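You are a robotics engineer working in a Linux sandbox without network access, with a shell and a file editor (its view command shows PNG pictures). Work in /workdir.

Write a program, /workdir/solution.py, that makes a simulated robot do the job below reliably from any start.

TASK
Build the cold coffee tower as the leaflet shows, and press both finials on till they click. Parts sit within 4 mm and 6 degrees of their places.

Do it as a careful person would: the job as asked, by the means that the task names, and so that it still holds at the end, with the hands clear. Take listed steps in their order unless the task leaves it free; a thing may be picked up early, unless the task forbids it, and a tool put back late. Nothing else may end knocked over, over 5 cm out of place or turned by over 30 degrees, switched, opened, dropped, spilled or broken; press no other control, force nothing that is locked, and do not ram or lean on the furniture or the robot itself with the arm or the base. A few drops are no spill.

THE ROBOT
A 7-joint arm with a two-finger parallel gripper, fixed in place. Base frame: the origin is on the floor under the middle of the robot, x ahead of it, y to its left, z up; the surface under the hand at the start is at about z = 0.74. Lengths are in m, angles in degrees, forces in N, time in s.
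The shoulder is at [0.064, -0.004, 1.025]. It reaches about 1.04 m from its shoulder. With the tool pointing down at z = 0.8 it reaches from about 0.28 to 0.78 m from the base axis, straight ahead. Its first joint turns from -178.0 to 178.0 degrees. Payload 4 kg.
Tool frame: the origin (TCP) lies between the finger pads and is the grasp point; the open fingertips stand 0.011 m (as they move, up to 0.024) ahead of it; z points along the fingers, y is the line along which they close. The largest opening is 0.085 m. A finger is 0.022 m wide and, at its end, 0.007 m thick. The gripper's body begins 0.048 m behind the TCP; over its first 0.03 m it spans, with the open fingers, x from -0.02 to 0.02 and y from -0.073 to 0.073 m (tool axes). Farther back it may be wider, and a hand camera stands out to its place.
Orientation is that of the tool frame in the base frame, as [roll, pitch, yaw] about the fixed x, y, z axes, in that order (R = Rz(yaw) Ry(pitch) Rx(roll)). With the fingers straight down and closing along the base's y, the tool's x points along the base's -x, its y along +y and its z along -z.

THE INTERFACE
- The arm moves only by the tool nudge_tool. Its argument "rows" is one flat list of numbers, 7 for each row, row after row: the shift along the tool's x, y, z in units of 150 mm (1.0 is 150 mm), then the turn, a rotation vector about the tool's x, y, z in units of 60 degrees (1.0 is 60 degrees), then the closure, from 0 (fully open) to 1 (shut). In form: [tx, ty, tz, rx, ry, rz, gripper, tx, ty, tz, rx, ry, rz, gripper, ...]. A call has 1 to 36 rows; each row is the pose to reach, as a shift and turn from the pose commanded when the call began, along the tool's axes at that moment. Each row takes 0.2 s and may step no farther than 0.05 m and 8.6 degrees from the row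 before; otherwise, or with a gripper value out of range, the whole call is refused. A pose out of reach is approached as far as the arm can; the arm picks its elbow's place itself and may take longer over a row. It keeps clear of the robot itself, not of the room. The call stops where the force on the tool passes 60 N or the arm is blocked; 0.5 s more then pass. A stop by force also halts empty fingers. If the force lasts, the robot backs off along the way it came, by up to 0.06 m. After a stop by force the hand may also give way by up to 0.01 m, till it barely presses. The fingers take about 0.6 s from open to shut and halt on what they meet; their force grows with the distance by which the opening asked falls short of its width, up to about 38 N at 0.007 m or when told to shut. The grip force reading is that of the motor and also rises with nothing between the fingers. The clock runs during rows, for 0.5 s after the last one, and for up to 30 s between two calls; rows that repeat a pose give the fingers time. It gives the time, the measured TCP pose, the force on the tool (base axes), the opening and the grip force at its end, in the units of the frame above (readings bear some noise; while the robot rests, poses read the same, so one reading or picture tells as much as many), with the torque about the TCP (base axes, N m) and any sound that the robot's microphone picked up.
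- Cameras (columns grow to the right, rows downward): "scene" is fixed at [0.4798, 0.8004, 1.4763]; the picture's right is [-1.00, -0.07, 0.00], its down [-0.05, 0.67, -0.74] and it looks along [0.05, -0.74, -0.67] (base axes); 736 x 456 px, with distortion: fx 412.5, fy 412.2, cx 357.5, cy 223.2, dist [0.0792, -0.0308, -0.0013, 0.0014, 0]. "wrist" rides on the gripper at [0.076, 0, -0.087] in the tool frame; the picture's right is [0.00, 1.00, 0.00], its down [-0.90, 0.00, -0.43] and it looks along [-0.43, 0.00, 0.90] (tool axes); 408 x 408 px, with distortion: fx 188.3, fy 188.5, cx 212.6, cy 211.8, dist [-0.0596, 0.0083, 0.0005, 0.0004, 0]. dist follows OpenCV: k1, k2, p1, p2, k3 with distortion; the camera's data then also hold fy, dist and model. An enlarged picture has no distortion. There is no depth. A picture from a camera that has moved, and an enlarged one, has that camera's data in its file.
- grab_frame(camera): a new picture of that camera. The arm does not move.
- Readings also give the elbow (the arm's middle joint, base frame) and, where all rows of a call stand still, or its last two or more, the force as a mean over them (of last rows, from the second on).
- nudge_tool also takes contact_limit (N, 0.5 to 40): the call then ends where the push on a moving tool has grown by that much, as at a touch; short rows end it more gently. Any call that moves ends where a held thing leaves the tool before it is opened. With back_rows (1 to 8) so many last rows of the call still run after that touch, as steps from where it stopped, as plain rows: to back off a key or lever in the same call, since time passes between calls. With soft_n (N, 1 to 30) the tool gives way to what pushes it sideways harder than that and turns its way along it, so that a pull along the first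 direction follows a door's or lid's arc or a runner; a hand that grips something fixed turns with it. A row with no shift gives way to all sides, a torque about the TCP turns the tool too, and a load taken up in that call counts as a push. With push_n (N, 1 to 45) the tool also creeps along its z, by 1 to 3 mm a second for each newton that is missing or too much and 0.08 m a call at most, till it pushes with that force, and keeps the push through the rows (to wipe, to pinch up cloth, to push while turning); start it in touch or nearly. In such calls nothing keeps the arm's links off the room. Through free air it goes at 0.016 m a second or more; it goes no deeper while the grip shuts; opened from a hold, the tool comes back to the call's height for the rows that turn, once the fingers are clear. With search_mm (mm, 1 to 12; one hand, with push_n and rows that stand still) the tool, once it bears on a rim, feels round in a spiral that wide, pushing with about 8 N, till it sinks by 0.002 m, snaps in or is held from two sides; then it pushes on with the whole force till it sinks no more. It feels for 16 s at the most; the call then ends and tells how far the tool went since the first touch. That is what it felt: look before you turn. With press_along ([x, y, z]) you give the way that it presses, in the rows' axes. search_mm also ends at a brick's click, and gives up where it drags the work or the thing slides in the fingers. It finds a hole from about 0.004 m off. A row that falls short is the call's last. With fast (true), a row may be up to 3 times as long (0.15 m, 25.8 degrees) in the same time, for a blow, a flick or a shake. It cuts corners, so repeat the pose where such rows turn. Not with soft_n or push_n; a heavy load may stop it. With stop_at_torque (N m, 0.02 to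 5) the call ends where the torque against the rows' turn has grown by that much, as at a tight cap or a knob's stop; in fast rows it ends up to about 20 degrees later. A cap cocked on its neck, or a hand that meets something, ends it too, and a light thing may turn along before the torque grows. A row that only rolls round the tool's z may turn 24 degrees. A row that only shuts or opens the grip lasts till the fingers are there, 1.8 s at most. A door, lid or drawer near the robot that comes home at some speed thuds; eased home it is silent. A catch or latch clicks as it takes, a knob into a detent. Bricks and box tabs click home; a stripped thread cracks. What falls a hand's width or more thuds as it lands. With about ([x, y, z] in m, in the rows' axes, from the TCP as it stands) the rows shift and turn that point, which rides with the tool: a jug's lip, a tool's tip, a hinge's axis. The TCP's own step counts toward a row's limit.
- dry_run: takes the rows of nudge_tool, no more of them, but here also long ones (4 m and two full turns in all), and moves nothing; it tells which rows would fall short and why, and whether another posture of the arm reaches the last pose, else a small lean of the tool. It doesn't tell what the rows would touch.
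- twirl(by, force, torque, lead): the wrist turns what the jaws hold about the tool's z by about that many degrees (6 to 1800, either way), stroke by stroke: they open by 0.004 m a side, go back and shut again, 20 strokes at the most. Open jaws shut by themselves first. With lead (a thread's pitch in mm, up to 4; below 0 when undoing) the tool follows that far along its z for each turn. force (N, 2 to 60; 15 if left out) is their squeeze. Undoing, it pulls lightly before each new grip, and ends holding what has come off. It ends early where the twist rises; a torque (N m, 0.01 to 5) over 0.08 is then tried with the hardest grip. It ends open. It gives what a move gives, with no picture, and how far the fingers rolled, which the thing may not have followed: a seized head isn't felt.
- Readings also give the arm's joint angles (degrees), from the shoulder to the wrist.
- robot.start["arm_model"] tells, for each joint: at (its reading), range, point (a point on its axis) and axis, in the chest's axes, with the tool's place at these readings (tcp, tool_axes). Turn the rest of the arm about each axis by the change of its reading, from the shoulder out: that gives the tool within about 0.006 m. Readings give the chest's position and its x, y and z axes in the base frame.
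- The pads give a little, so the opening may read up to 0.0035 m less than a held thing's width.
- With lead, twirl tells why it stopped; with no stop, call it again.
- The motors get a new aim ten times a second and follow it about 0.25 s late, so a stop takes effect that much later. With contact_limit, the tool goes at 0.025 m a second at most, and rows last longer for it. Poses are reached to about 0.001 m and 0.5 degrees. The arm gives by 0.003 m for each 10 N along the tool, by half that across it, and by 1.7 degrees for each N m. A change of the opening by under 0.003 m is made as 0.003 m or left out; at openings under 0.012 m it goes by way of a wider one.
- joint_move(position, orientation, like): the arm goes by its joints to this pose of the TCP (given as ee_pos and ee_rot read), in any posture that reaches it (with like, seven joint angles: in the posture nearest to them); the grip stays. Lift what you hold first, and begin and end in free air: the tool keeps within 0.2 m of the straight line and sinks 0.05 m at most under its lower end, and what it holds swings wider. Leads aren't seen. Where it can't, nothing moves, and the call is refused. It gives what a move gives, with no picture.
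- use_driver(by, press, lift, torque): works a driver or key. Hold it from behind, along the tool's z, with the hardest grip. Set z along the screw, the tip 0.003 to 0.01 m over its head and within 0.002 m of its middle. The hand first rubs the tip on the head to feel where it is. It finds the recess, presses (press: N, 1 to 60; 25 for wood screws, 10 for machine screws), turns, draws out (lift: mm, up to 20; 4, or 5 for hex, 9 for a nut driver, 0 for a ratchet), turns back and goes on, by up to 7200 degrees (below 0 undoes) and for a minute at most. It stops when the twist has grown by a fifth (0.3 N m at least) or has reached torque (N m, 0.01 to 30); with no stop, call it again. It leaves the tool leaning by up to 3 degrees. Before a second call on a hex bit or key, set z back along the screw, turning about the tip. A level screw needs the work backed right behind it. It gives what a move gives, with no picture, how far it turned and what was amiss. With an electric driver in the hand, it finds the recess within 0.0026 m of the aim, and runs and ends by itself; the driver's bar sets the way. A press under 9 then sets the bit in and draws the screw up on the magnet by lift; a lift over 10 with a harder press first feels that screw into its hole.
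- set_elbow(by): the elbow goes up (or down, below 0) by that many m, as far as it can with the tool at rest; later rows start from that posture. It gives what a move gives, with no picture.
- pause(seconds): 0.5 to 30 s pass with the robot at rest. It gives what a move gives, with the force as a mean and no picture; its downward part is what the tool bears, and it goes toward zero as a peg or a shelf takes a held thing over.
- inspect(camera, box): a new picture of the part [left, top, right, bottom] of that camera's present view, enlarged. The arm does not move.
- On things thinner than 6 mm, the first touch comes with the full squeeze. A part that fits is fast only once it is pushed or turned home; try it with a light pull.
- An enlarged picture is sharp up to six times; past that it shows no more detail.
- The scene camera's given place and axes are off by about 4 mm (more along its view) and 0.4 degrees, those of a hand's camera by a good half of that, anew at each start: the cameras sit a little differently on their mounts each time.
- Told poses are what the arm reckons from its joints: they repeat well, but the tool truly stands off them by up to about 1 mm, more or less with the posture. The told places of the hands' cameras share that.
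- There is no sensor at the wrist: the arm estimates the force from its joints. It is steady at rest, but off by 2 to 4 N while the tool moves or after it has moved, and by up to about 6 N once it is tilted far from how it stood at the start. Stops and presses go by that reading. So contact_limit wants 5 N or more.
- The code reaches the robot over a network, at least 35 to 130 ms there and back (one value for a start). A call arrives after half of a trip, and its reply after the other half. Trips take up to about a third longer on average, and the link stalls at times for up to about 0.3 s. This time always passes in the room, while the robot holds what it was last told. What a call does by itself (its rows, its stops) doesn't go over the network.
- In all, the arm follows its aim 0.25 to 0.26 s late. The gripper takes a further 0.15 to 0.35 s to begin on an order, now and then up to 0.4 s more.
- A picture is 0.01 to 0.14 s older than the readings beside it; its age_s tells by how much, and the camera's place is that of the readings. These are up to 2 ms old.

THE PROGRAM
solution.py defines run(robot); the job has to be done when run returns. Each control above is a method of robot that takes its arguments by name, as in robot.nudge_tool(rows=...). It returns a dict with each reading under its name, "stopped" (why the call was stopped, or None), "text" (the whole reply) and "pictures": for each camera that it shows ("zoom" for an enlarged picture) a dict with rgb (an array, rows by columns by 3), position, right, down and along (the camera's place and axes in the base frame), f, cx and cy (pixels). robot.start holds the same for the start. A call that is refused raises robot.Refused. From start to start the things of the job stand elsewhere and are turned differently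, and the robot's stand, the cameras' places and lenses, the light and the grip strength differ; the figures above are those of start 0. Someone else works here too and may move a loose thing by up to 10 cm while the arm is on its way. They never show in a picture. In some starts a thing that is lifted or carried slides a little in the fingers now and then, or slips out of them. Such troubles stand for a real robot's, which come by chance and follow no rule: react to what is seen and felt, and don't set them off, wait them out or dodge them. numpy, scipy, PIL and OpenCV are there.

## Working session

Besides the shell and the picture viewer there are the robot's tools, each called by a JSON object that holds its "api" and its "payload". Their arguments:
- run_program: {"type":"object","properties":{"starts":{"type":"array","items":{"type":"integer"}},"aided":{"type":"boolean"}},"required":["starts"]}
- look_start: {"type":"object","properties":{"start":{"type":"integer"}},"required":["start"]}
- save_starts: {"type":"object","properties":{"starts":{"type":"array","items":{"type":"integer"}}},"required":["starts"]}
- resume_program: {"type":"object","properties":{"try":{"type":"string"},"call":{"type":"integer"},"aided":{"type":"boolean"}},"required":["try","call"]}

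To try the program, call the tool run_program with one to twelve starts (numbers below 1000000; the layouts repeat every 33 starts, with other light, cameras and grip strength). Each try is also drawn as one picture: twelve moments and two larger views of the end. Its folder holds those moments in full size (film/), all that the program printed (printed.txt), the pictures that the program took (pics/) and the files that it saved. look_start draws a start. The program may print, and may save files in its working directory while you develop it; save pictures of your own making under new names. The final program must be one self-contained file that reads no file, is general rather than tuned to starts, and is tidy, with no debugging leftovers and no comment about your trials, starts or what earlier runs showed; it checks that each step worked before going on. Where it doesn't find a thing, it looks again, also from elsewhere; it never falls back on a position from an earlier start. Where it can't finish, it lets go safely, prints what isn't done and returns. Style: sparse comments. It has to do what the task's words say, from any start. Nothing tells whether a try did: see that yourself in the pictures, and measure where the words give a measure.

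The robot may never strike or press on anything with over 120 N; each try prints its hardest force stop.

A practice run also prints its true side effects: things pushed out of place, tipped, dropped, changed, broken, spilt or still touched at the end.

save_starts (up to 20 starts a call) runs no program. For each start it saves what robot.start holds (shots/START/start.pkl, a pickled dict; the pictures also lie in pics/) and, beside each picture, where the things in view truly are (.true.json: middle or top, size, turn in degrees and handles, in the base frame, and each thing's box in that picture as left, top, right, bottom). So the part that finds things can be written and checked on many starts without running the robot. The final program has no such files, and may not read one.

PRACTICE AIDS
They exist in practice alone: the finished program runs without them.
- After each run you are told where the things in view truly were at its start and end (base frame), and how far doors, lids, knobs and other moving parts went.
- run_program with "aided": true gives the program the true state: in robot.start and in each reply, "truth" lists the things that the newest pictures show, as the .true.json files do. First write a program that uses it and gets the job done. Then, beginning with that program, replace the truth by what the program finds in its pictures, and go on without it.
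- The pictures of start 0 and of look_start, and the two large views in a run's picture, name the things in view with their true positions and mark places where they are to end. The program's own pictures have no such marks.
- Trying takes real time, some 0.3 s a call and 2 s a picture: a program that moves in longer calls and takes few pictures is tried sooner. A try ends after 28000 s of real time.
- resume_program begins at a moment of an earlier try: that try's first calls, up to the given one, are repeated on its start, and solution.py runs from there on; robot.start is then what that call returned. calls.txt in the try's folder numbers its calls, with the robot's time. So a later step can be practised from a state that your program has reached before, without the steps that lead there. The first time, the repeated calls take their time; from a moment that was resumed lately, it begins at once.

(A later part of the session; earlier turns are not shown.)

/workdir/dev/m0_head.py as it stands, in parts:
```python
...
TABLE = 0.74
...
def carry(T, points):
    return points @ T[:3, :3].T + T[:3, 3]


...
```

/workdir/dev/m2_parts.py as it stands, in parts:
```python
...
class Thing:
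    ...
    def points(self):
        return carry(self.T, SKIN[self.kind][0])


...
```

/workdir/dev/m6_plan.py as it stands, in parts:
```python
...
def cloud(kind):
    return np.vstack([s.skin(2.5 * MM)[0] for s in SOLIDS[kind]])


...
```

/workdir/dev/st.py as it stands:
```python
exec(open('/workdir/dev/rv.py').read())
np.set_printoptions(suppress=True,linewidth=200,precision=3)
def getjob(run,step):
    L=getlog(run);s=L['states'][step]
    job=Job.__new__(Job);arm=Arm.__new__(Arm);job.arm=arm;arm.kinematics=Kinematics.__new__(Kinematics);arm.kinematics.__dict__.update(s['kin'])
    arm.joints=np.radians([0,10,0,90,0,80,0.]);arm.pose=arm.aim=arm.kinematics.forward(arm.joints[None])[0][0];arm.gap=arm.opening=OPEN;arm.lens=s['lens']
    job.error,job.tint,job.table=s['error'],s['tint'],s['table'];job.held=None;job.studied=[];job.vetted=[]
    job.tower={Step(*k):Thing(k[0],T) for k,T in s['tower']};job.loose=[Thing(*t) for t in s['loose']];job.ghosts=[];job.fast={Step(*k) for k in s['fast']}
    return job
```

```bash
cd /workdir; cat dev/m4_find.py
```

```text
# ---------------------------------------------------------------- finding things

CELL = 5 * MM
CORNER = np.array([0.1, -0.8])
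CELLS = (180, 320)
ROOM = [GREEN, PINE, WHITE, BLACK, GROUNDS, STEEL, PAPER]
RESTS = {'funnel': (0, 55, 90, 180), 'valve': (0, 52, 90, 180), 'beaker': (0, 47, 90, 180),
         'flask': (0, 56, 90, 180), 'lid': (0, 143), 'disc': (0,), 'basket': (0, 85), 'carafe': (0, 90, 180),
         'finial': (0, 90), 'leaflet': (60,), **{f'{size} post': (0, 90) for size in ('short', 'medium', 'long')}}
SHOULDER = {'funnel': 26 * MM, 'valve': 26 * MM, 'beaker': 15 * MM, 'flask': 14 * MM}


def cast(solids, T, eye, rays):
    """Distances and colours where rays from eye meet solids that stand at T."""
    eye, rays = carry(inv(T), eye), rays @ T[:3, :3]
    t, colour = (np.array(a) for a in zip(*[s.trace(eye, rays) for s in solids]))
    return t.min(0), colour[t.argmin(0), np.arange(len(rays))]


def hand_solids(gap):
    return [Board((b[1] - b[0]) / MM, BLACK, at=np.r_[b[:, :2].mean(0), b[0, 2]] / MM)
            for b in hand_boxes(gap)[:9]]


def hand_screens(view):
    load = [(view.held.solids, view.tool @ view.held.T)] if view.held else []
    return [(hand_solids(view.gap), view.tool)] + load


class Canvas:
    """A view at half size, with the distance and the likelihood of what explains each pixel so far."""

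    def __init__(self, view, table, things=()):
        self.view, self.eye = view, view.T[:3, 3]
        self.ll = view.likelihoods()
        self.shape = self.ll.shape[:2]
        u = np.indices(self.shape)[::-1].transpose(1, 2, 0) * 2 + 0.5
        self.rays = unit(np.dstack([(u - view.c) / view.f, np.ones(self.shape)]) @ view.T[:3, :3].T)
        self.P = np.array([[view.f, 0, view.c[0] - 0.5], [0, view.f, view.c[1] - 0.5], [0, 0, 2]]) @ inv(view.T)[:3]
        self.depth = (self.eye[2] - TABLE + 0.004) / np.maximum(-self.rays[..., 2], 1e-3)
        i = np.rint((self.eye[:2] + self.rays[..., :2] * self.depth[..., None] - CORNER) / CELL).astype(int)
        on_table = table[i[..., 0].clip(0, CELLS[0] - 1), i[..., 1].clip(0, CELLS[1] - 1)]
        room = np.maximum(self.ll[..., ROOM].max(2), self.ll.max(2) - 2.5)
        self.best = np.where(on_table, self.ll[..., GREEN], room)
        hand = np.min([cast(*s, self.eye, self.rays.reshape(-1, 3))[0] for s in hand_screens(view)], 0)
        self.depth[ndimage.binary_dilation(np.isfinite(hand).reshape(self.shape), iterations=2)] = 0
        for thing in things:
            self.add(thing)

    def pixels(self, points):
        h = points @ self.P[:, :3].T + self.P[:, 3]
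        return h[..., :2] / np.maximum(h[..., 2:], 1e-3)

    def cover(self, thing):
        """The pixels in which the thing would show: rows, columns, distances and colours."""
        u = self.pixels(thing.points)
        low, high = (np.clip(a, 0, self.shape[::-1]).astype(int) for a in (u.min(0) - 2, u.max(0) + 4))
        y, x = np.mgrid[low[1]:high[1], low[0]:high[0]].reshape(2, -1)
        t, colour = cast(thing.solids, thing.T, self.eye, self.rays[y, x]) if len(y) else (y, y)
        front = t <= self.depth[y, x]
        return y[front], x[front], t[front], colour[front]

    def add(self, thing):
        y, x, t, colour = self.cover(thing)
        self.depth[y, x] = t
        self.best[y, x] = np.maximum(self.ll[y, x, colour], self.ll[y, x].max(1) - 0.7 if thing.kind == 'leaflet' else -9)

    def bareness(self, thing):
        """For each pixel of the thing, how much better the table's colour fits than its own."""
        y, x, _, colour = self.cover(thing)
        return self.ll[y, x, GREEN] - self.ll[y, x, colour]

    def gain(self, points, colour):
        """How much better the pixels of these points are explained by their colours."""
        u = np.rint(self.pixels(points)).astype(int)
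        x, y = u[..., 0].clip(0, self.shape[1] - 1), u[..., 1].clip(0, self.shape[0] - 1)
        shown = (x == u[..., 0]) & (y == u[..., 1]) & (np.linalg.norm(points - self.eye, axis=-1) < self.depth[y, x] + 0.004)
        return shown * (self.ll[y, x, colour] - self.best[y, x])


def table_top(views):
    """Which cells of the ground plan belong to the table."""
    votes = np.zeros(CELLS)
    for view in views:
        canvas = Canvas(view, np.ones(CELLS, bool))
        seen = canvas.depth > 0
        votes += plan_of(canvas, (seen * np.where(canvas.ll.argmax(2) == GREEN, 1, -0.5)).astype(np.float32), TABLE)
    labels, _ = ndimage.label(ndimage.binary_opening(votes > 0.2, iterations=2))
    sizes = np.bincount(labels.ravel(), minlength=2)
    cells = np.argwhere(labels == 1 + sizes[1:].argmax())[:, ::-1].astype(np.int32)
    mask = np.zeros(CELLS, np.uint8)
    return cv2.fillConvexPoly(mask, cv2.convexHull(cells), 1) > 0 if len(cells) else mask > 0


def plan_of(canvas, image, z):
    """An image of the canvas as it falls on the ground plan at height z."""
    H = canvas.P @ [[0, CELL, CORNER[0]], [CELL, 0, CORNER[1]], [0, 0, z], [0, 0, 1]]
    return cv2.warpPerspective(image, H, CELLS[::-1], flags=cv2.INTER_LINEAR | cv2.WARP_INVERSE_MAP)


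def resting(kind, tilt):
    """The pose of a thing that rests at this tilt on z = 0, with its middle over the origin."""
    R = turn(EX, tilt)
    middle = R @ BOUNDS[kind].mean(0)
    return frame(R, [-middle[0], -middle[1], -(SKIN[kind][0] @ R[2]).min()])


def footing(kind, tilt, xy, things):
    """The height on which a thing with its middle at each xy would rest."""
    z = np.full(len(xy), TABLE)
    for board in things:
        if board.kind in BOARDS[1:] and kind not in BOARDS:
            slab = board.solids[0]
            p = carry(inv(board.T), np.c_[xy, z])
            top = board.T[2, 3] + 2 * slab.half[2]
            z[(np.abs(p[:, :2]) < slab.half[:2]).all(1)] = top
            for x, r in slab.holes:
                if r > 0.01 and tilt == 0 and kind in SHOULDER:
                    z[np.hypot(p[:, 0] - x, p[:, 1]) < 0.008] = max(TABLE, top - SHOULDER[kind])
    return z


def seeds(canvases, kinds, things, allowed, rng):
    """Likely poses for each kind, from a dense search of the ground plan."""
    step, levels = 6 * MM, 26
    volume = np.zeros((levels, *CELLS, len(SAMPLES)), np.float32)
    for c in canvases:
        gain = np.maximum(c.ll - c.best[..., None], -2.5) * (c.depth > 0)[..., None]
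        for k in range(0, len(SAMPLES), 4):
            image = np.ascontiguousarray(gain[..., k:k + 4])
            for level in range(levels):
                volume[level, ..., k:k + 4] += plan_of(c, image, TABLE + level * step)
    strides = np.array(volume.strides) // volume.itemsize
    evidence = volume[:12].max(0)
    for kind in kinds:
        skin, _, colours = SKIN[kind]
        wide = kind in BOARDS
        near = ndimage.maximum_filter(evidence[..., np.unique(colours)].max(2), 5) > 1.5
        cells = np.argwhere(near & allowed)
        cells = cells[(cells % 2 == 0).all(1)] if wide else cells
        for board in things:
            if board.kind == 'peg board' and 'post' in kind:
                for peg in board.solids[1:]:
                    yield Thing(kind, board.T @ frame(p=peg.at + EZ * 0.012))
                cells = cells[footing(kind, 0, cells * CELL + CORNER, [board]) == TABLE]
            if board.kind == 'rack' and kind in SHOULDER:
                for x, _ in board.solids[0].holes:
                    yield Thing(kind, board.T @ frame(p=[x, 0, 0.03 - SHOULDER[kind]]))
        xy = cells * CELL + CORNER
        for tilt in RESTS.get(kind, (0,)) if len(cells) else ():
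            T, points, shades = resting(kind, tilt), [], []
            for eye in ring(5) * 0.16 + EZ * 0.4:
                rays = unit(carry(T, skin[rng.integers(len(skin), size=30 if wide else 16)]) - eye)
                t, colour = cast(SOLIDS[kind], T, eye, rays)
                hit = np.isfinite(t)
                points.append(eye + rays[hit] * t[hit, None])
                shades.append(colour[hit])
            points, shades = np.vstack(points), np.concatenate(shades)
            low = points[:, 2] < (levels - 1) * step
            points, shades = points[low], shades[low]
            z = footing(kind, tilt, xy, things)
            yaws = (np.arange(-130, -49, 5) if kind == 'leaflet' else np.arange(0, 180, 6) if wide
                    else np.arange(0, 360, 20) if tilt % 180 else np.zeros(1))
            origin = (np.c_[np.rint((z - TABLE) / step).astype(int), cells] @ strides[:3]).astype(np.int32)
            scores = []
            for yaw in yaws:
                offset = np.rint(points @ turn(EZ, yaw).T / [CELL, CELL, step]).astype(int) @ strides[[1, 2, 0]]
                scores.append(volume.take(origin[:, None] + (offset + shades).astype(np.int32), mode='clip').mean(1))
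            scores = np.array(scores)
            stubby = kind in ('funnel', 'valve', 'finial')
            for rank in range(COUNT[kind] + 1):
                spot = np.linalg.norm(xy - xy[scores.max(0).argmax()], axis=1) < (0.05 if wide else 0.025)
                local = scores * spot
                for _ in range(1 if wide or tilt % 180 == 0 else 8 if stubby and rank < COUNT[kind] else 2):
                    j, i = np.unravel_index(local.argmax(), local.shape)
                    if local[j, i] > 0.3:
                        yield Thing(kind, frame(turn(EZ, yaws[j]), np.r_[xy[i], z[i]]) @ T)
                    local[np.abs((yaws - yaws[j] + 180) % 360 - 180) < (30 if stubby else 90)] = 0
                scores[:, spot] = 0


def settle(thing, canvases, spread, rng):
    """Shifts and turns a thing about its middle till its colours lie best on the pictures."""
    skin, normals, colours = SKIN[thing.kind]
    pick = rng.permutation(len(skin))[:900 if thing.kind in BOARDS else 450]
    middle = thing.middle
    p, n, colours = carry(thing.T, skin[pick]), normals[pick] @ thing.T[:3, :3].T, colours[pick]
    samples = []
    for c in canvases:
        u = c.pixels(p)
        if ((u > 0) & (u < c.shape[::-1])).all(1).any():
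            rays = unit(p - c.eye)
            facing = -(rays * n).sum(1)
            free = cast(thing.solids, thing.T, c.eye, rays)[0] > np.linalg.norm(p - c.eye, axis=1) - 2 * MM
            samples.append((c, np.flatnonzero(np.where(facing > 0, free, facing > -0.3))))
    x, width = np.zeros(6), np.array(spread, float)
    for _ in range(9):
        tries = x + rng.normal(size=(40, 6)) * width
        R = np.swapaxes(Rotation.from_rotvec(tries[:, 3:]).as_matrix(), 1, 2)
        points, facings = (p - middle) @ R + middle + tries[:, None, :3], n @ R
        score = np.zeros(len(tries))
        for c, i in samples:
            d = c.eye - points[:, i]
            area = np.maximum(0, (d * facings[:, i]).sum(2)) / (d * d).sum(2) ** 1.5
            score += (area * c.gain(points[:, i], colours[i])).sum(1)
        elite = tries[np.argsort(-score)[:7]]
        x, width = elite.mean(0), 0.5 * width + 0.5 * elite.std(0)
    return Thing(thing.kind, nudged(thing, x))


def nudged(thing, x):
    middle = thing.middle
    return frame(p=middle) @ twist(x) @ frame(p=-middle) @ thing.T


def worth(thing, canvases):
    """How much the thing adds to explaining the pictures, how far its materials' colours fall
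    short on average, and how many pixels show it."""
    gain, miss, count = 0, np.zeros(len(SAMPLES)), np.zeros(len(SAMPLES))
    for c in canvases:
        y, x, _, colour = c.cover(thing)
        if len(y):
            ll = c.ll[y, x, colour]
            gain += (ll - c.best[y, x]).sum()
            miss += np.bincount(colour, c.ll[y, x].max(1) - ll, len(SAMPLES))
            count += np.bincount(colour, minlength=len(SAMPLES))
    weight = count ** 0.3 * (count > 0.03 * count.sum())
    return gain, (weight * miss / np.maximum(count, 1)).sum() / max(weight.sum(), 1), count.sum()


def screens_for(thing, view, others):
    near = [t for t in others if t is not thing and t.kind != 'leaflet'
            and np.linalg.norm(t.middle - thing.middle) < 0.25]
    return [(t.solids, t.T) for t in near] + hand_screens(view)


def shows(view, thing):
    return view.inside(view.pixels(carry(inv(view.T), thing.points[::7]))).sum() > 8


def refine(thing, views, others, spread, reach=4 * MM):
    """The thing as its edges place it, and how well the edges bear it out."""
    views = [v for v in views if shows(v, thing)]
    x, support = fit_edges([(v, thing.solids, lambda x, v=v: inv(v.T) @ nudged(thing, x), screens_for(thing, v, others))
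                            for v in views], spread, reach)
    return Thing(thing.kind, nudged(thing, x)), sum(s * n for s, n in support) / (1 + sum(n for _, n in support))


FLAT = np.array([4 * MM, 4 * MM, 0.5 * MM, 0.005, 0.005, 0.15])
FREE = np.array([4 * MM, 4 * MM, 4 * MM, 0.15, 0.15, 0.15])


def find(views, table, known, wanted, allowed=None):
    """Looks for the wanted kinds (a list, with repeats) among what the known things leave unexplained."""
    rng = np.random.default_rng(0)
    canvases = [Canvas(v, table, known) for v in views]
    allowed = ndimage.binary_dilation(table, iterations=3) & (True if allowed is None else allowed)
    found, wanted = [], list(wanted)
    small = [k for k in SOLIDS if k not in BOARDS]
    for stage in (('leaflet', 'rack', 'base'), ('peg board', 'shelf'), small, BOARDS, small):
        kinds, wide = [k for k in stage if k in wanted], stage is not small
        if not kinds:
            continue
        ranked = [[np.inf, seed, None] for seed in seeds(canvases, kinds, known + found, allowed, rng)]
        while ranked:
            ranked.sort(key=lambda r: r[0])
            claim, thing, trust = ranked.pop()
            if thing.kind not in wanted or claim <= 0:
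                continue
            gain, miss, count = worth(thing, canvases)
            value = gain * np.exp(-0.5 * miss) * (2 if trust is None else trust)
            if value < 0.95 * claim:
                ranked.append([value, thing, trust])
            elif trust is None:
                for width in (5, 2) if thing.kind == 'leaflet' else (1,):
                    thing = settle(thing, canvases, FLAT * [width, width, 0, 0, 0, 0.4 if wide else 1], rng)
                ranked.append([np.inf, thing, 1])
                if 5 < thing.tilt < 175 and not wide and thing.kind not in ('funnel', 'valve', 'finial'):
                    ranked.append([np.inf, settle(thing, canvases, FREE * 1.3, rng), 1])
            elif trust == 1:
                priors = [(FLAT * [1, 1, 2, 5, 5, 1], 12 if thing.kind == 'leaflet' else 4)]
                if 5 < thing.tilt < 175 and not wide:
                    priors += [(FREE * 0.7, 2), (FREE * 0.7, 4)]
                fits = [refine(thing, views, known + found, spread, reach * MM) for spread, reach in priors]
                thing, support = max(fits, key=lambda f: f[1] + 0.02 * (f is fits[0]))
                thing.stats = [round(support, 2)]  #D
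                if support > 0.14:
                    ranked.append([np.inf, thing, min(0.99, support / 0.45) * (0.75 if thing.tilt > 110 else 1)])
            elif gain > max(100, 0.6 * count) and miss < 1.6:
                thing.stats += [round(gain / max(count, 1), 2), round(miss, 2), int(count)]  #D
                found.append(thing)
                wanted.remove(thing.kind)
                for c in canvases:
                    c.add(thing)
    return found


PADS = [Board((21.7, b - a, 37.5), BLACK, at=(-0.4, side * (42.9 + (a + b) / 2), -25.3))
        for side in (-1, 1) for a, b in ((0, 1.6), (1.6, 6.8))]


def calibrate(views, boards, fingers):
    """Finds how the camera sits on its mount, from the boards and the finger pads; corrects the views."""
    error = inv(views[0].told) @ views[0].T

    def pose(i, x):
        return nudged(boards[i], np.r_[x[7 + 3 * i:9 + 3 * i], x[6], 0, 0, x[9 + 3 * i]])

    sightings = [(v, PADS, lambda x: inv(MOUNT @ error @ twist(x[:6])), ()) for v in fingers]
    for i, board in enumerate(boards):
        board.T = frame(turn(EZ, np.degrees(np.arctan2(board.T[1, 0], board.T[0, 0]))), np.r_[board.T[:2, 3], TABLE])
        sightings += [(v, board.solids, lambda x, v=v, i=i: inv(v.told @ error @ twist(x[:6])) @ pose(i, x),
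                       screens_for(board, v, ())) for v in views if shows(v, board)]
    x, _ = fit_edges(sightings, [3 * MM] * 3 + [0.008] * 3 + [0.5 * MM] + [4 * MM, 4 * MM, 0.03] * len(boards), 5 * MM)
    for i, board in enumerate(boards):
        board.T = pose(i, x)
    for v in views + fingers:
        v.T = v.told @ error @ twist(x[:6])
    return error @ twist(x[:6])
```

```bash
cd /workdir; export OMP_NUM_THREADS=1 OPENBLAS_NUM_THREADS=1; cat dev/rv.py dev/sum.sh dev/slips.py dev/all.sh dev/ed.py; cat > /tmp/g41.py <<'E'
exec(open('/workdir/dev/st.py').read())
import matplotlib
E
python3 /tmp/g41.py; grep -n "STEP 7" -A14 runs/021_start41/log.txt | cut -c1-170
```

```text
exec(open('/workdir/dev/off.py').read()); exec(load('m0_head','m1_solids','m2_parts','m4_colour','m3_fit','m5_arm','data','m4_find','m6_plan','m7_move','m8_job','m9_dev').replace('D.reading(reading)','pass'))
def rundir(a): return glob.glob(f'/workdir/runs/{a}')[0] if '_' in a else sorted(glob.glob(f'/workdir/runs/*_start{a}'))[-1]
def getlog(a): return pickle.load(open(rundir(a)+'/log.pkl','rb'))
def mkview(d):
    held=d['held'] and Thing(*d['held'])
    v=View(d['pic'],d['error'],d['gap'],d['tint'],held);v.tower={tuple(s):Thing(s[0],T) for s,T in d['tower']};v.loose=[Thing(*t) for t in d['loose']];v.truth=d['truth'];return v
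def show(v,scale=1,plain=False):
    things=[*v.tower.values(),*v.loose]
    items=[(t.solids,t.T,screens_for(t,v,things)) for t in things if shows(v,t)]
    if v.held: items.append((v.held.solids,v.tool@v.held.T,hand_screens(v)[:1]))
    return draw(v,[] if plain else items,scale)
if __name__=='__main__' and sys.argv[0].endswith('rv.py'):
    L=getlog(sys.argv[1]);ims=[];sc=float(os.environ.get('S',1))
    for a in sys.argv[2:]:
        im=show(mkview(L['views'][int(a.rstrip('p'))]),sc,a.endswith('p'));cv2.putText(im,a,(3,16),0,.6,(0,0,255),2);ims.append(im)
    sheet(ims,min(len(ims),int(os.environ.get('C',4))))
for d in runs/$1_start*; do echo "== ${d#*_start} $(grep -E '^[0-9]+ END' $d/log.txt)"; grep -E "TROUBLE|text|STUCK|Trace|Error|False|POSTURE|moved|absent|search" $d/log.txt | grep -v "heard: snap$" | grep -v "TROUBLE.*left the tool" | sed 's/; the commanded pose is now the measured one//' | cut -c1-150 | uniq -f1 | head -${2:-12}; done
import re,glob,sys
n=0
for f in sorted(glob.glob('/workdir/runs/0*/calls_log.txt')):
    if int(f.split('/')[-2][:3])<int(sys.argv[1]): continue
    L=open(f).read().split('\n');kind=None;n+=1
    for i,l in enumerate(L):
        m=re.search(r' take (.*?) c[\d.]+ lean (\S+)',l)
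        if m: kind,lean=m[1],m[2]
        if re.match(r'\d+ +gap ',l): t0=int(l.split()[0]);p0=re.search(r'\[([^\[]*)\]$',L[i-1])[1]
        if re.search('TROUBLE.*(left the tool|slipped out)',l):
            p=next(re.search(r'\[([^\[]*)\]$',x)[1] for x in L[i::-1] if ' call ' in x)
            fd=next((x for x in L[i:] if ' found '+kind in x or ' take ' in x),'')
            print(f.split('/')[-2].replace('_start',':'),kind,lean,f'{int(l.split()[0])-t0}s from [{p0}] at [{p}] ->',re.sub(r'^\d+ +found \D+','[',fd)[:34])
        m=re.search(r'grip s\S+ best \S+ \(.*?\) \((\S+) \S+ (\S+) ',l)
        if m and abs(float(m[1]))+abs(float(m[2]))>6: print('   slide',f.split('/')[-2],kind,m[1],m[2])
print(n,'runs')
export OMP_NUM_THREADS=1 OPENBLAS_NUM_THREADS=1; (python $1 $(seq 0 2 32) > /tmp/a.txt 2>&1 & python $1 $(seq 1 2 31) > /tmp/b.txt 2>&1; wait); sort -n /tmp/a.txt /tmp/b.txt | tr -d "'" | sed 's/missing \[\] //; s/bad \[\] //; s/odd \[\]//'
def sub(f,a,b):
    f=f'/workdir/dev/{f}.py';s=open(f).read();assert s.count(a)==1,(f,a,s.count(a));open(f,'w').write(s.replace(a,b))
def cut(f,a,b,new):
    f=f'/workdir/dev/{f}.py';s=open(f).read();assert s.count(a)==1,(f,a,s.count(a));i=s.index(a);j=s.index(b,i) if b else len(s);open(f,'w').write(s[:i]+new+s[j:])
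65:272 STEP 7 short post real 511 cpu 58
66-272  take shelf c2.6 lean 0 [ 0. 0. 22.] q [ 38. 43. -0. 103. 0. 34. -35.]
67-285  relocate shelf s0.54 [ 0. 0.2 -0. ] 0.1deg v43 true(-0.6 -0.8 0.0) tilt 0/0
68-287  relocate shelf s0.39 [-0.2 0.3 -0. ] 0.0deg v44 true(-0.4 -1.1 0.0) tilt 0/0
69-295  grip s0.49 best s0.49 (0, 0, 1) (-0.5 -0.0 1.7 -0.0 -0.2 0.1) v45 true(0.2 -1.1 1.2) tilt 0/0
70-304  take long post c0.7 lean -0 [ 0. -0. 106.] q [ 35. 59. 0. 44. -0. 77. -93.]
71-315  relocate long post s0.31 [-0.7 0.5 -0. ] 0.0deg v46 true(-0.6 -1.2 0.0) tilt 0/0
72-317  relocate long post s0.40 [ 0.1 -0.7 -0. ] 0.0deg v47 true(-0.7 -0.6 0.0) tilt 0/0
73-327  grip s0.41 best s0.41 (0, 0, 1) (0.2 -0.1 1.0 -0.3 -0.4 -0.0) v48 true(-0.4 -0.6 0.5) tilt 0/0
74-336  take shelf c2.6 lean 0 [ 0. 0. 22.] q [ 43. 46. -0. 96. -0. 38. -43.]
75-346  relocate shelf s0.51 [ 0.6 0.9 -0. ] 0.2deg v49 true(-0.6 -0.9 0.0) tilt 0/0
76-348  relocate shelf s0.37 [-0.2 -0.1 -0. ] 0.1deg v50 true(-0.4 -0.8 0.0) tilt 0/0
77-356  grip s0.49 best s0.49 (0, 0, 1) (-0.1 -0.0 1.8 0.0 -0.3 0.0) v51 true(-0.6 -1.0 1.0) tilt 0/0
78-365  take shelf c2.5 lean 0 [ 0. 0. 22.] q [ 43. 46. -0. 96. -0. 38. -43.]
79-370  relocate shelf s0.54 [ 0.3 0.9 -0. ] 0.1deg v52 true(-0.3 -0.9 0.0) tilt 0/0Traceback (most recent call last):
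  File "/tmp/g41.py", line 2, in <module>
    import matplotlib
ModuleNotFoundError: No module named 'matplotlib'
```

```bash
cd /workdir; cat dev/m1_solids.py dev/m3_fit.py dev/m5_arm.py
```

```text
# ---------------------------------------------------------------- solids

class Lathe:
    """A turned solid. The profile (mm) runs from the foot outward and up, as (r, z, colour)."""

    def __init__(self, profile, at=(0, 0), clear=False):
        self.r, self.z = np.array([p[:2] for p in profile], float).T * MM
        self.colour = []
        for p in profile[:-1]:
            self.colour.append(p[2] if len(p) > 2 else self.colour[-1])
        self.at = np.r_[at, 0] * MM
        self.clear = clear
        self.dr, self.dz = np.diff(self.r), np.diff(self.z)
        self.normal = unit(np.c_[self.dz, -self.dr])

    def edges(self, eye, step):
        eye = eye - self.at
        points, tangents = [], []
        last = len(self.dr) - 1
        for i in np.flatnonzero(self.r > 0):
            a, b = max(i - 1, 0), min(i, last)
            u = ring(max(12, int(2 * np.pi * self.r[i] / step)))
            p = u * self.r[i] + EZ * self.z[i]
            if a != b and self.normal[a] @ self.normal[b] > 0.9 and self.colour[a] == self.colour[b]:
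                facing = [((u * n[0] + EZ * n[1]) * (eye - p)).sum(1) > 0 for n in self.normal[[a, b]]]
                u, p = u[facing[0] != facing[1]], p[facing[0] != facing[1]]
            points.append(p)
            tangents.append(np.c_[-u[:, 1], u[:, 0], u[:, 2]])
        for i in np.flatnonzero(self.normal[:, 0] > 0.1):
            nr, nz = self.normal[i]
            c = (self.r[i] - nz * (eye[2] - self.z[i]) / nr) / max(np.hypot(eye[0], eye[1]), 1e-9)
            n = int(np.hypot(self.dr[i], self.dz[i]) / step + 0.5)
            if abs(c) < 1 and n:
                t = (np.arange(n)[:, None] + 0.5) / n
                for a in np.arctan2(eye[1], eye[0]) + np.array([-1, 1]) * np.arccos(c):
                    u = np.array([np.cos(a), np.sin(a), 0])
                    along = u * self.dr[i] + EZ * self.dz[i]
                    points.append(u * self.r[i] + EZ * self.z[i] + t * along)
                    tangents.append(np.tile(unit(along), (n, 1)))
        return np.vstack(points) + self.at, np.vstack(tangents)

    def trace(self, eye, rays):
        """How far along each ray the solid is first met, and with which colour."""
        o = eye - self.at
        with np.errstate(all='ignore'):
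            k = self.dr / self.dz
            r0 = self.r[:-1] + k * (o[2] - self.z[:-1])
            kz = k * rays[:, 2:]
            a = (rays[:, :2] ** 2).sum(1, keepdims=True) - kz ** 2
            b = (rays[:, :2] @ o[:2])[:, None] - r0 * kz
            root = np.sqrt(b ** 2 - a * (o[:2] @ o[:2] - r0 ** 2))
            t = (-b - np.sign(self.dz) * root) / a
            s = (o[2] + t * rays[:, 2:] - self.z[:-1]) / self.dz
            flat = self.dz == 0
            tf = (self.z[:-1][flat] - o[2]) / rays[:, 2:]
            t[:, flat] = tf
            s[:, flat] = (np.hypot(o[0] + tf * rays[:, :1], o[1] + tf * rays[:, 1:2])
                          - self.r[:-1][flat]) / self.dr[flat]
        t[~((s >= 0) & (s <= 1) & (t > 0))] = np.inf
        return t.min(1), np.array(self.colour)[t.argmin(1)]

    def skin(self, step):
        """Points on the surface, with their normals and colours."""
        points, normals, colours = [], [], []
        for i, (nr, nz) in enumerate(self.normal):
            n = int(np.hypot(self.dr[i], self.dz[i]) / step + 0.7)
            for t in (np.arange(n) + 0.5) / max(n, 1):
                r = self.r[i] + t * self.dr[i]
                u = ring(max(3, int(2 * np.pi * r / step + 0.5)))
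                points.append(u * r + EZ * (self.z[i] + t * self.dz[i]) + self.at)
                normals.append(u * nr + EZ * nz)
                colours += [self.colour[i]] * len(u)
        return np.vstack(points), np.vstack(normals), np.array(colours)


class Board:
    """A box (mm) that stands on z = 0, with upright holes (x, radius) along its middle line."""
    clear = False

    def __init__(self, size, colour, holes=(), at=(0, 0, 0)):
        self.half = np.array(size, float) * MM / 2
        self.mid = np.array(at) * MM + EZ * self.half[2]
        self.colour = colour
        self.holes = np.array(holes, float).reshape(-1, 2) * MM

    def hole_at(self, p):
        index = np.full(len(p), -1)
        for i, (x, r) in enumerate(self.holes):
            index[np.hypot(p[:, 0] - x, p[:, 1]) < r] = i
        return index

    def edges(self, eye, step):
        points, tangents = [], []
        for i, e in enumerate(np.eye(3)):
            n = max(1, int(2 * self.half[i] / step))
            t = (np.arange(n)[:, None] + 0.5) / n * 2 - 1
            for a, b in ((1, 1), (1, -1), (-1, 1), (-1, -1)):
                points.append((t * e + a * np.roll(e, 1) + b * np.roll(e, 2)) * self.half)
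                tangents.append(np.tile(e, (n, 1)))
        for x, r in self.holes:
            u = ring(max(12, int(2 * np.pi * r / step)))
            for z in (-self.half[2], self.half[2]):
                points.append(u * r + [x, 0, z])
                tangents.append(np.c_[-u[:, 1], u[:, 0], u[:, 2]])
        return np.vstack(points) + self.mid, np.vstack(tangents)

    def trace(self, eye, rays):
        o = eye - self.mid
        with np.errstate(all='ignore'):
            a, b = (-self.half - o) / rays, (self.half - o) / rays
            t, out = np.minimum(a, b).max(1), np.maximum(a, b).min(1)
            miss = ~((t < out) & (t > 0))
            first, second = self.hole_at(o + t[:, None] * rays), self.hole_at(o + out[:, None] * rays)
        t = np.where(first >= 0, out, t)
        t[miss | ((first >= 0) & (first == second))] = np.inf
        return t, np.full(len(t), self.colour)

    def skin(self, step):
        points, normals = [], []
        ticks = [((np.arange(n) + 0.5) / n * 2 - 1) for n in np.maximum(1, (2 * self.half / step + 0.5).astype(int))]
        for i, e in enumerate(np.eye(3)):
            for side in (-1, 1):
                grid = np.meshgrid(*[[side] if j == i else ticks[j] for j in range(3)])
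                points.append(np.stack(grid, -1).reshape(-1, 3) * self.half)
                normals.append(np.tile(e * side, (len(points[-1]), 1)))
        points, normals = np.vstack(points), np.vstack(normals)
        keep = self.hole_at(points) < 0
        return points[keep] + self.mid, normals[keep], np.full(keep.sum(), self.colour)


# ---------------------------------------------------------------- pictures and edge fitting

def camera_frame(pic):
    axes = np.c_[pic['right'], pic['down'], pic['along']]
    return frame(Rotation.from_matrix(axes).as_matrix(), pic['position'])


class View:
    """An undistorted picture. `told` is the camera's place as read, `T` the place as corrected."""

    def __init__(self, pic, error=np.eye(4), gap=0.085, tint=None, held=None):
        self.rgb = np.ascontiguousarray(pic['rgb'][..., :3], np.uint8)
        self.f, self.c = pic['f'], np.array([pic['cx'], pic['cy']]) - 0.5
        self.size = np.array(self.rgb.shape[1::-1])
        self.told = camera_frame(pic)
        self.T = self.told @ error
        self.gap, self.held = gap, held
        self.tool = self.told @ inv(MOUNT)
        self.tint = next(t for t in (table_tint(self.rgb), tint, TABLE_TINT) if t is not None)
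        self.ll = None
        lab = cv2.cvtColor(cv2.GaussianBlur(self.rgb.astype(np.float32) / 255, (0, 0), 0.7), cv2.COLOR_RGB2Lab)
        lab[..., 1:] *= 1.5
        self.gx, self.gy = (cv2.Scharr(lab, -1, *d) / 32 for d in ((1, 0), (0, 1)))

    def likelihoods(self):
        if self.ll is None:
            half = cv2.resize(self.rgb, None, fx=0.5, fy=0.5, interpolation=cv2.INTER_AREA)
            self.ll = likelihoods(half, self.tint)
        return self.ll

    def pixels(self, p):
        """Picture coordinates of points given in the camera's frame."""
        return p[..., :2] / np.maximum(p[..., 2:], 1e-3) * self.f + self.c

    def inside(self, u, margin=2):
        return ((u > margin) & (u < self.size - 1 - margin)).all(-1)

    def crossings(self, u, n, reach):
        """Edges that cross the normals n within reach pixels of u: their offsets and strengths."""
        k = np.arange(-reach, reach + 1, dtype=float)
        at = (u[:, None] + n[:, None] * k[:, None]).astype(np.float32)
        gx, gy = (cv2.remap(g, at, None, cv2.INTER_LINEAR) for g in (self.gx, self.gy))
        across = ((gx * n[:, :1, None] + gy * n[:, 1:, None]) ** 2).sum(2)
        square = across / ((gx ** 2 + gy ** 2).sum(2) + 1e-6)
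        g = np.sqrt(across)
        a, b, c = g[:, :-2], g[:, 1:-1], g[:, 2:]
        peak = (b > a) & (b >= c)
        offset = k[1:-1] + np.where(peak, 0.5 * (a - c) / np.minimum(a - 2 * b + c, -1e-6), 0)
        return offset, peak * b / (b + 4) * np.minimum(b / 1.5, 1) * square[:, 1:-1] ** 6


def hidden(solids, eye, points, slack=0.6 * MM):
    rays = points - eye
    length = np.linalg.norm(rays, axis=1)
    out = np.zeros(len(points), bool)
    for s in solids:
        if not s.clear:
            out |= s.trace(eye, rays / length[:, None])[0] < length - slack
    return out


def outline(view, solids, T, screens=(), spacing=5):
    """The edges of solids at T (camera frame) that the view shows: points, pixels and normals."""
    eye = inv(T)[:3, 3]
    step = max(spacing * np.linalg.norm(eye) / view.f, 1.2 * MM)
    p, t = (np.vstack(a) for a in zip(*[s.edges(eye, step) for s in solids]))
    u = view.pixels(carry(T, p))
    d = view.pixels(carry(T, p + t * 1e-4)) - u
    keep = view.inside(u) & (np.linalg.norm(d, axis=1) > 0.25e-4 * view.f / np.linalg.norm(eye))
    keep[keep] = ~hidden(solids, eye, p[keep])
    for others, S in screens:
        M = inv(S) @ view.T
        keep[keep] = ~hidden(others, M[:3, 3], carry(M @ T, p[keep]), 1.5 * MM)
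    return p[keep], u[keep], unit(d[keep])[:, ::-1] * [1, -1]


def fit_edges(sightings, spread, reach=3 * MM):
    """Finds the parameters x that lay the models' edges on the pictures' edges.

    A sighting is (view, solids, place, screens), where place(x) is the model's pose in the
    camera's frame; spread is the prior's deviation for each parameter. Returns x and, for each
    sighting, how well its edges are borne out (0 to 1) and how many there are."""
    spread = np.asarray(spread, float)
    x = np.zeros(len(spread))
    support = [(0.0, 0)] * len(sightings)
    for blur in [reach * 0.55 ** i for i in range(8) if reach * 0.55 ** i > 0.3 * MM] + [0]:
        terms = []
        for i, (view, solids, place, screens) in enumerate(sightings):
            T = place(x)
            p, u, n = outline(view, solids, T, screens)
            if len(p) < 8:
                support[i] = (0.0, 0)
                continue
            sigma = max(0.8, blur * view.f / carry(T, p)[:, 2].mean())
            J = np.column_stack([((view.pixels(carry(place(x + 1e-5 * e), p)) - u) * n).sum(1) / 1e-5
                                 for e in np.eye(len(x))])
            terms.append((i, J, sigma, *view.crossings(u, n, int(2.5 * sigma + 3))))
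        dx = np.zeros(len(x))
        for _ in range(8):
            H, g = np.diag(spread ** -2), -x / spread ** 2
            for i, J, sigma, offset, strength in terms:
                w = strength * np.exp(-0.5 * ((offset - (J @ dx)[:, None]) / sigma) ** 2)
                support[i] = (float(w.max(1).mean()), len(w))
                total = w.sum(1)
                weight = total / (total + 0.25) / sigma ** 2 * 0.3
                H += J.T * weight @ J
                g += J.T @ (weight * (w * offset).sum(1) / (total + 1e-9))
            dx = np.linalg.solve(H, g)
        x = x + dx
    return x, support


# ---------------------------------------------------------------- the arm

MOUNT = frame(np.c_[EY, [-0.9026, 0, -0.4305], [-0.4305, 0, 0.9026]], [0.0755, 0, -0.0867])
OPEN = 0.085


def reading_pose(reading):
    return frame(Rotation.from_euler('xyz', reading['ee_rot'], degrees=True).as_matrix(), reading['ee_pos'])


def roll_pitch_yaw(T):
    yaw = np.arctan2(T[1, 0], T[0, 0])
    R = turn(EZ, -np.degrees(yaw)) @ T[:3, :3]
    return np.degrees([np.arctan2(-R[1, 2], R[1, 1]), np.arctan2(-R[2, 0], R[0, 0]), yaw]).tolist()


class Kinematics:
    def __init__(self, start):
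        model, chest = start['arm_model'], np.array(start['chest axes'])
        self.q0, self.limits = np.radians(model['at']), np.radians(model['range'])
        self.points = np.array(model['point']) @ chest + start['chest position']
        self.axes = unit(np.array(model['axis']) @ chest)
        self.T0 = reading_pose(start)
        self.K = np.array([np.cross(np.eye(3), a) for a in self.axes])

    def forward(self, q):
        """Tool poses, joint places and joint axes for rows of joint angles."""
        T = np.tile(np.eye(4), (len(q), 1, 1))
        places, axes = np.empty((2, len(q), 7, 3))
        for i, K in enumerate(self.K):
            R = T[:, :3, :3]
            places[:, i], axes[:, i] = R @ self.points[i] + T[:, :3, 3], R @ self.axes[i]
            d = (q[:, i] - self.q0[i])[:, None, None]
            T[:, :3, :3] = R @ (np.eye(3) + np.sin(d) * K + (1 - np.cos(d)) * (K @ K))
            T[:, :3, 3] = places[:, i] - T[:, :3, :3] @ self.points[i]
        return T @ self.T0, places, axes

    def solve(self, goals, seed=None):
        """Elbow-up joint angles for a stack of tool poses, and whether each is reached."""
        if seed is None:
            q = np.tile(np.radians([0, 30, 0, 80, 0, 60, 0]), (len(goals), 1))
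            wrist = goals[:, :3, 3] - 0.3 * goals[:, :3, 2]
            q[:, 0] = np.arctan2(wrist[:, 1], wrist[:, 0] - self.points[0, 0])
            D = np.swapaxes(self.forward(q)[0], 1, 2) @ goals
            q[:, 6] = -np.arctan2(D[:, 1, 0] - D[:, 0, 1], D[:, 0, 0] + D[:, 1, 1])
        else:
            q = np.broadcast_to(seed, (len(goals), 7)).copy()
        low, high = (self.limits + np.radians([4, -4])).T
        low[[3, 5]] = np.radians([12, 10])
        for i in range(24 if seed is None else 14):
            T, places, axes = self.forward(q)
            spin = Rotation.from_matrix(goals[:, :3, :3] @ np.swapaxes(T[:, :3, :3], 1, 2)).as_rotvec()
            error = np.hstack([goals[:, :3, 3] - T[:, :3, 3], 0.3 * spin])
            if seed is not None and np.abs(error).max() < 0.1 * MM:
                break
            J = np.concatenate([np.cross(axes, T[:, None, :3, 3] - places), 0.3 * axes], 2)
            Jt = np.swapaxes(J, 1, 2)
            pull = -0.3 * (seed is None and i < 16) * q * [0, 0, 1, 0, 0.1, 0, 0]
            rest = error[..., None] - Jt @ pull[..., None]
            dq = pull + (J @ np.linalg.solve(Jt @ J + 3e-4 * np.eye(6), rest))[..., 0]
            q = q + dq / np.maximum(1, np.abs(dq).max(1, keepdims=True) / 0.4)
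            if seed is None and i < 16:
                q[:, 6] = (q[:, 6] + np.pi) % (2 * np.pi) - np.pi
            q = np.clip(q, low, high)
        return q, np.linalg.norm(error, axis=1) < 1.5 * MM


def spaced(poses, step=0.045, turn_step=7.0):
    """Rows along a chain of poses, without its first, that speed up and slow down gently."""
    places, turns = np.array(poses)[:, :3, 3], Rotation.from_matrix(np.array(poses)[:, :3, :3])
    effort = np.maximum(np.linalg.norm(np.diff(places, axis=0), axis=1) / step,
                        np.degrees((turns[:-1].inv() * turns[1:]).magnitude()) / turn_step)
    s = np.r_[0, np.cumsum(effort + 1e-6)]
    paces = np.array([0.3])
    while paces.sum() < s[-1]:
        i = np.arange(1, len(paces) + 2)
        paces = np.minimum(1, 0.3 * np.minimum(i, i[::-1]))
    t = np.minimum(np.cumsum(paces) / paces.sum(), 1) * s[-1]
    return [frame(R, p) for R, p in zip(Slerp(s, turns)(t).as_matrix(), np.transpose([np.interp(t, s, c) for c in places.T]))]


def gaze(eye, direction, heading):
    """The tool pose at which the camera looks from eye along direction, past the fingers."""
    z = unit(direction)
    x = unit(np.cross(z, heading))
    return frame(np.c_[x, np.cross(z, x), z] @ turn(EX, -16.5), eye) @ inv(MOUNT)
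```

```bash
cd /workdir; export OMP_NUM_THREADS=1 OPENBLAS_NUM_THREADS=1; cat > dev/top.py <<'E'
# top(job, centre, half) -> pics/a.png plan view
def top(things,c,half=0.2,marks=(),n=600,write=True):
    im=np.full((n,n,3),255,np.uint8)
    for t in sorted(things,key=lambda t:t.points[:,2].max()):
        p=carry(t.T,cloud(t.kind));p=p[np.argsort(p[:,2])]
        u=np.c_[-(p[:,1]-c[1]),-(p[:,0]-c[0])]/half*n/2+n/2
        for (x,y),z in zip(u,p[:,2]):
            if 0<=x<n and 0<=y<n: h=min(1,(z-TABLE)/0.1);cv2.circle(im,(int(x),int(y)),1,(int(255*(1-h)),120,int(255*h)),-1)
        m=t.middle;cv2.putText(im,t.kind,(int(-(m[1]-c[1])/half*n/2+n/2),int(-(m[0]-c[0])/half*n/2+n/2)),0,.4,(0,0,0),1)
    for m in marks: cv2.circle(im,(int(-(m[1]-c[1])/half*n/2+n/2),int(-(m[0]-c[0])/half*n/2+n/2)),2,(0,160,0),-1)
    if write: cv2.imwrite('/workdir/pics/a.png',im)
    return im
E
cat > /tmp/g41.py <<'E'
exec(open('/workdir/dev/st.py').read());exec(open('/workdir/dev/top.py').read())
job=getjob('021_start41',7)
p=[t for t in job.loose if t.kind=='short post'][0];print(p.middle,p.tilt)
top(job.things,p.middle,0.2)
for t in job.loose:
    if t is not p: print(t.kind,round(cKDTree(t.points).query(p.points)[0].min()*1e3))
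E
python3 /tmp/g41.py; sed -i 's/n=0$/n=0;t0=0;p0=""/' dev/slips.py; python3 dev/slips.py 16 | cut -c1-150
```

```text
[0.564 0.3   0.751] 89.96659872870843
rack 344
leaflet 174
shelf 41
shelf 51
peg board 2
valve 699
flask 544
disc 609
lid 390
basket 320
long post 89
long post 44
finial 255
finial 108
beaker 448
016:12 shelf 0 6s from [0.452 0.352 0.762] at [0.46 0.344 0.864] -> [0.451 0.354 0.745] 0 0.54 3.36 0.
016:12 short post 12 3s from [0.404 0.042 0.781] at [0.471 0.082 0.82 ] -> [0.415 0.07 0.75 ] 88 0.36 3.31 0.
016:12 shelf 0 2s from [0.502 0.194 0.762] at [0.502 0.194 0.802] -> [0.499 0.196 0.745] 1 0.55 3.75 0.
016:27 flask 0 2s from [ 0.518 -0.524 0.806] at [ 0.518 -0.524 0.848] -> [0.518 -0.525 0.779] 0 0.28 3.74 0
016:9 shelf 0 5s from [0.342 0.215 0.762] at [0.342 0.215 0.906] -> [0.341 0.215 0.746] 0 0.6 3.76 0.2
016:9 shelf -12 4s from [0.326 0.007 0.765] at [0.331 0.017 0.89 ] -> [0.326 0.008 0.745] 1 0.54 3.92 0.
016:9 lid -0 5s from [ 0.374 -0.379 0.78 ] at [ 0.349 -0.258 1.027] -> [0.308 -0.291 0.754] 1 0.45 3.64 0
018:40 funnel -0 4s from [ 0.681 -0.216 0.795] at [ 0.651 -0.206 0.886] -> [0.667 -0.208 0.758] 54 0.45 2.67 
018:40 short post 0 5s from [0.431 0.333 0.781] at [0.524 0.114 0.923] -> [0.547 0.183 0.75 ] 89 0.34 3.48 0
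018:49 finial 45 3s from [0.221 0.211 0.766] at [0.32 0.21 0.806] -> [0.292 0.204 0.749] 92 0.31 3.89 0
018:52 basket 0 4s from [ 0.511 -0.33 0.809] at [ 0.511 -0.33 0.906] -> [0.529 -0.367 0.772] 53 0.32 1.77 
018:52 finial 90 3s from [0.68 0.31 0.768] at [0.679 0.309 0.869] -> [0.701 0.339 0.751] 92 0.43 3.71 0
   slide 019_start49 finial -4.0 2.3
019:49 flask 55 4s from [ 0.694 -0.265 0.797] at [ 0.667 -0.245 0.88 ] -> [0.697 -0.261 0.78 ] 0 0.3 3.86 0.
021:34 short post 45 6s from [0.68 0.457 0.791] at [0.671 0.331 0.901] -> [0.673 0.374 0.78 ] 1 0.4 3.18 0.5
   slide 021_start34 beaker -7.9 30.1
   slide 021_start34 long post 5.3 26.1
021:34 flask -0 3s from [ 0.414 -0.347 0.807] at [ 0.414 -0.347 0.967] -> [0.405 -0.35 0.779] 0 0.39 3.68 0.
021:42 long post 0 4s from [0.546 0.389 0.857] at [0.571 0.262 0.972] -> [0.739 0.25 0.751] 90 0.44 3.84 0.
021:71 basket -0 5s from [ 0.272 -0.531 0.809] at [ 0.325 -0.544 0.899] -> [0.322 -0.67 0.758] 148 0.14 1.54 
35 runs
```

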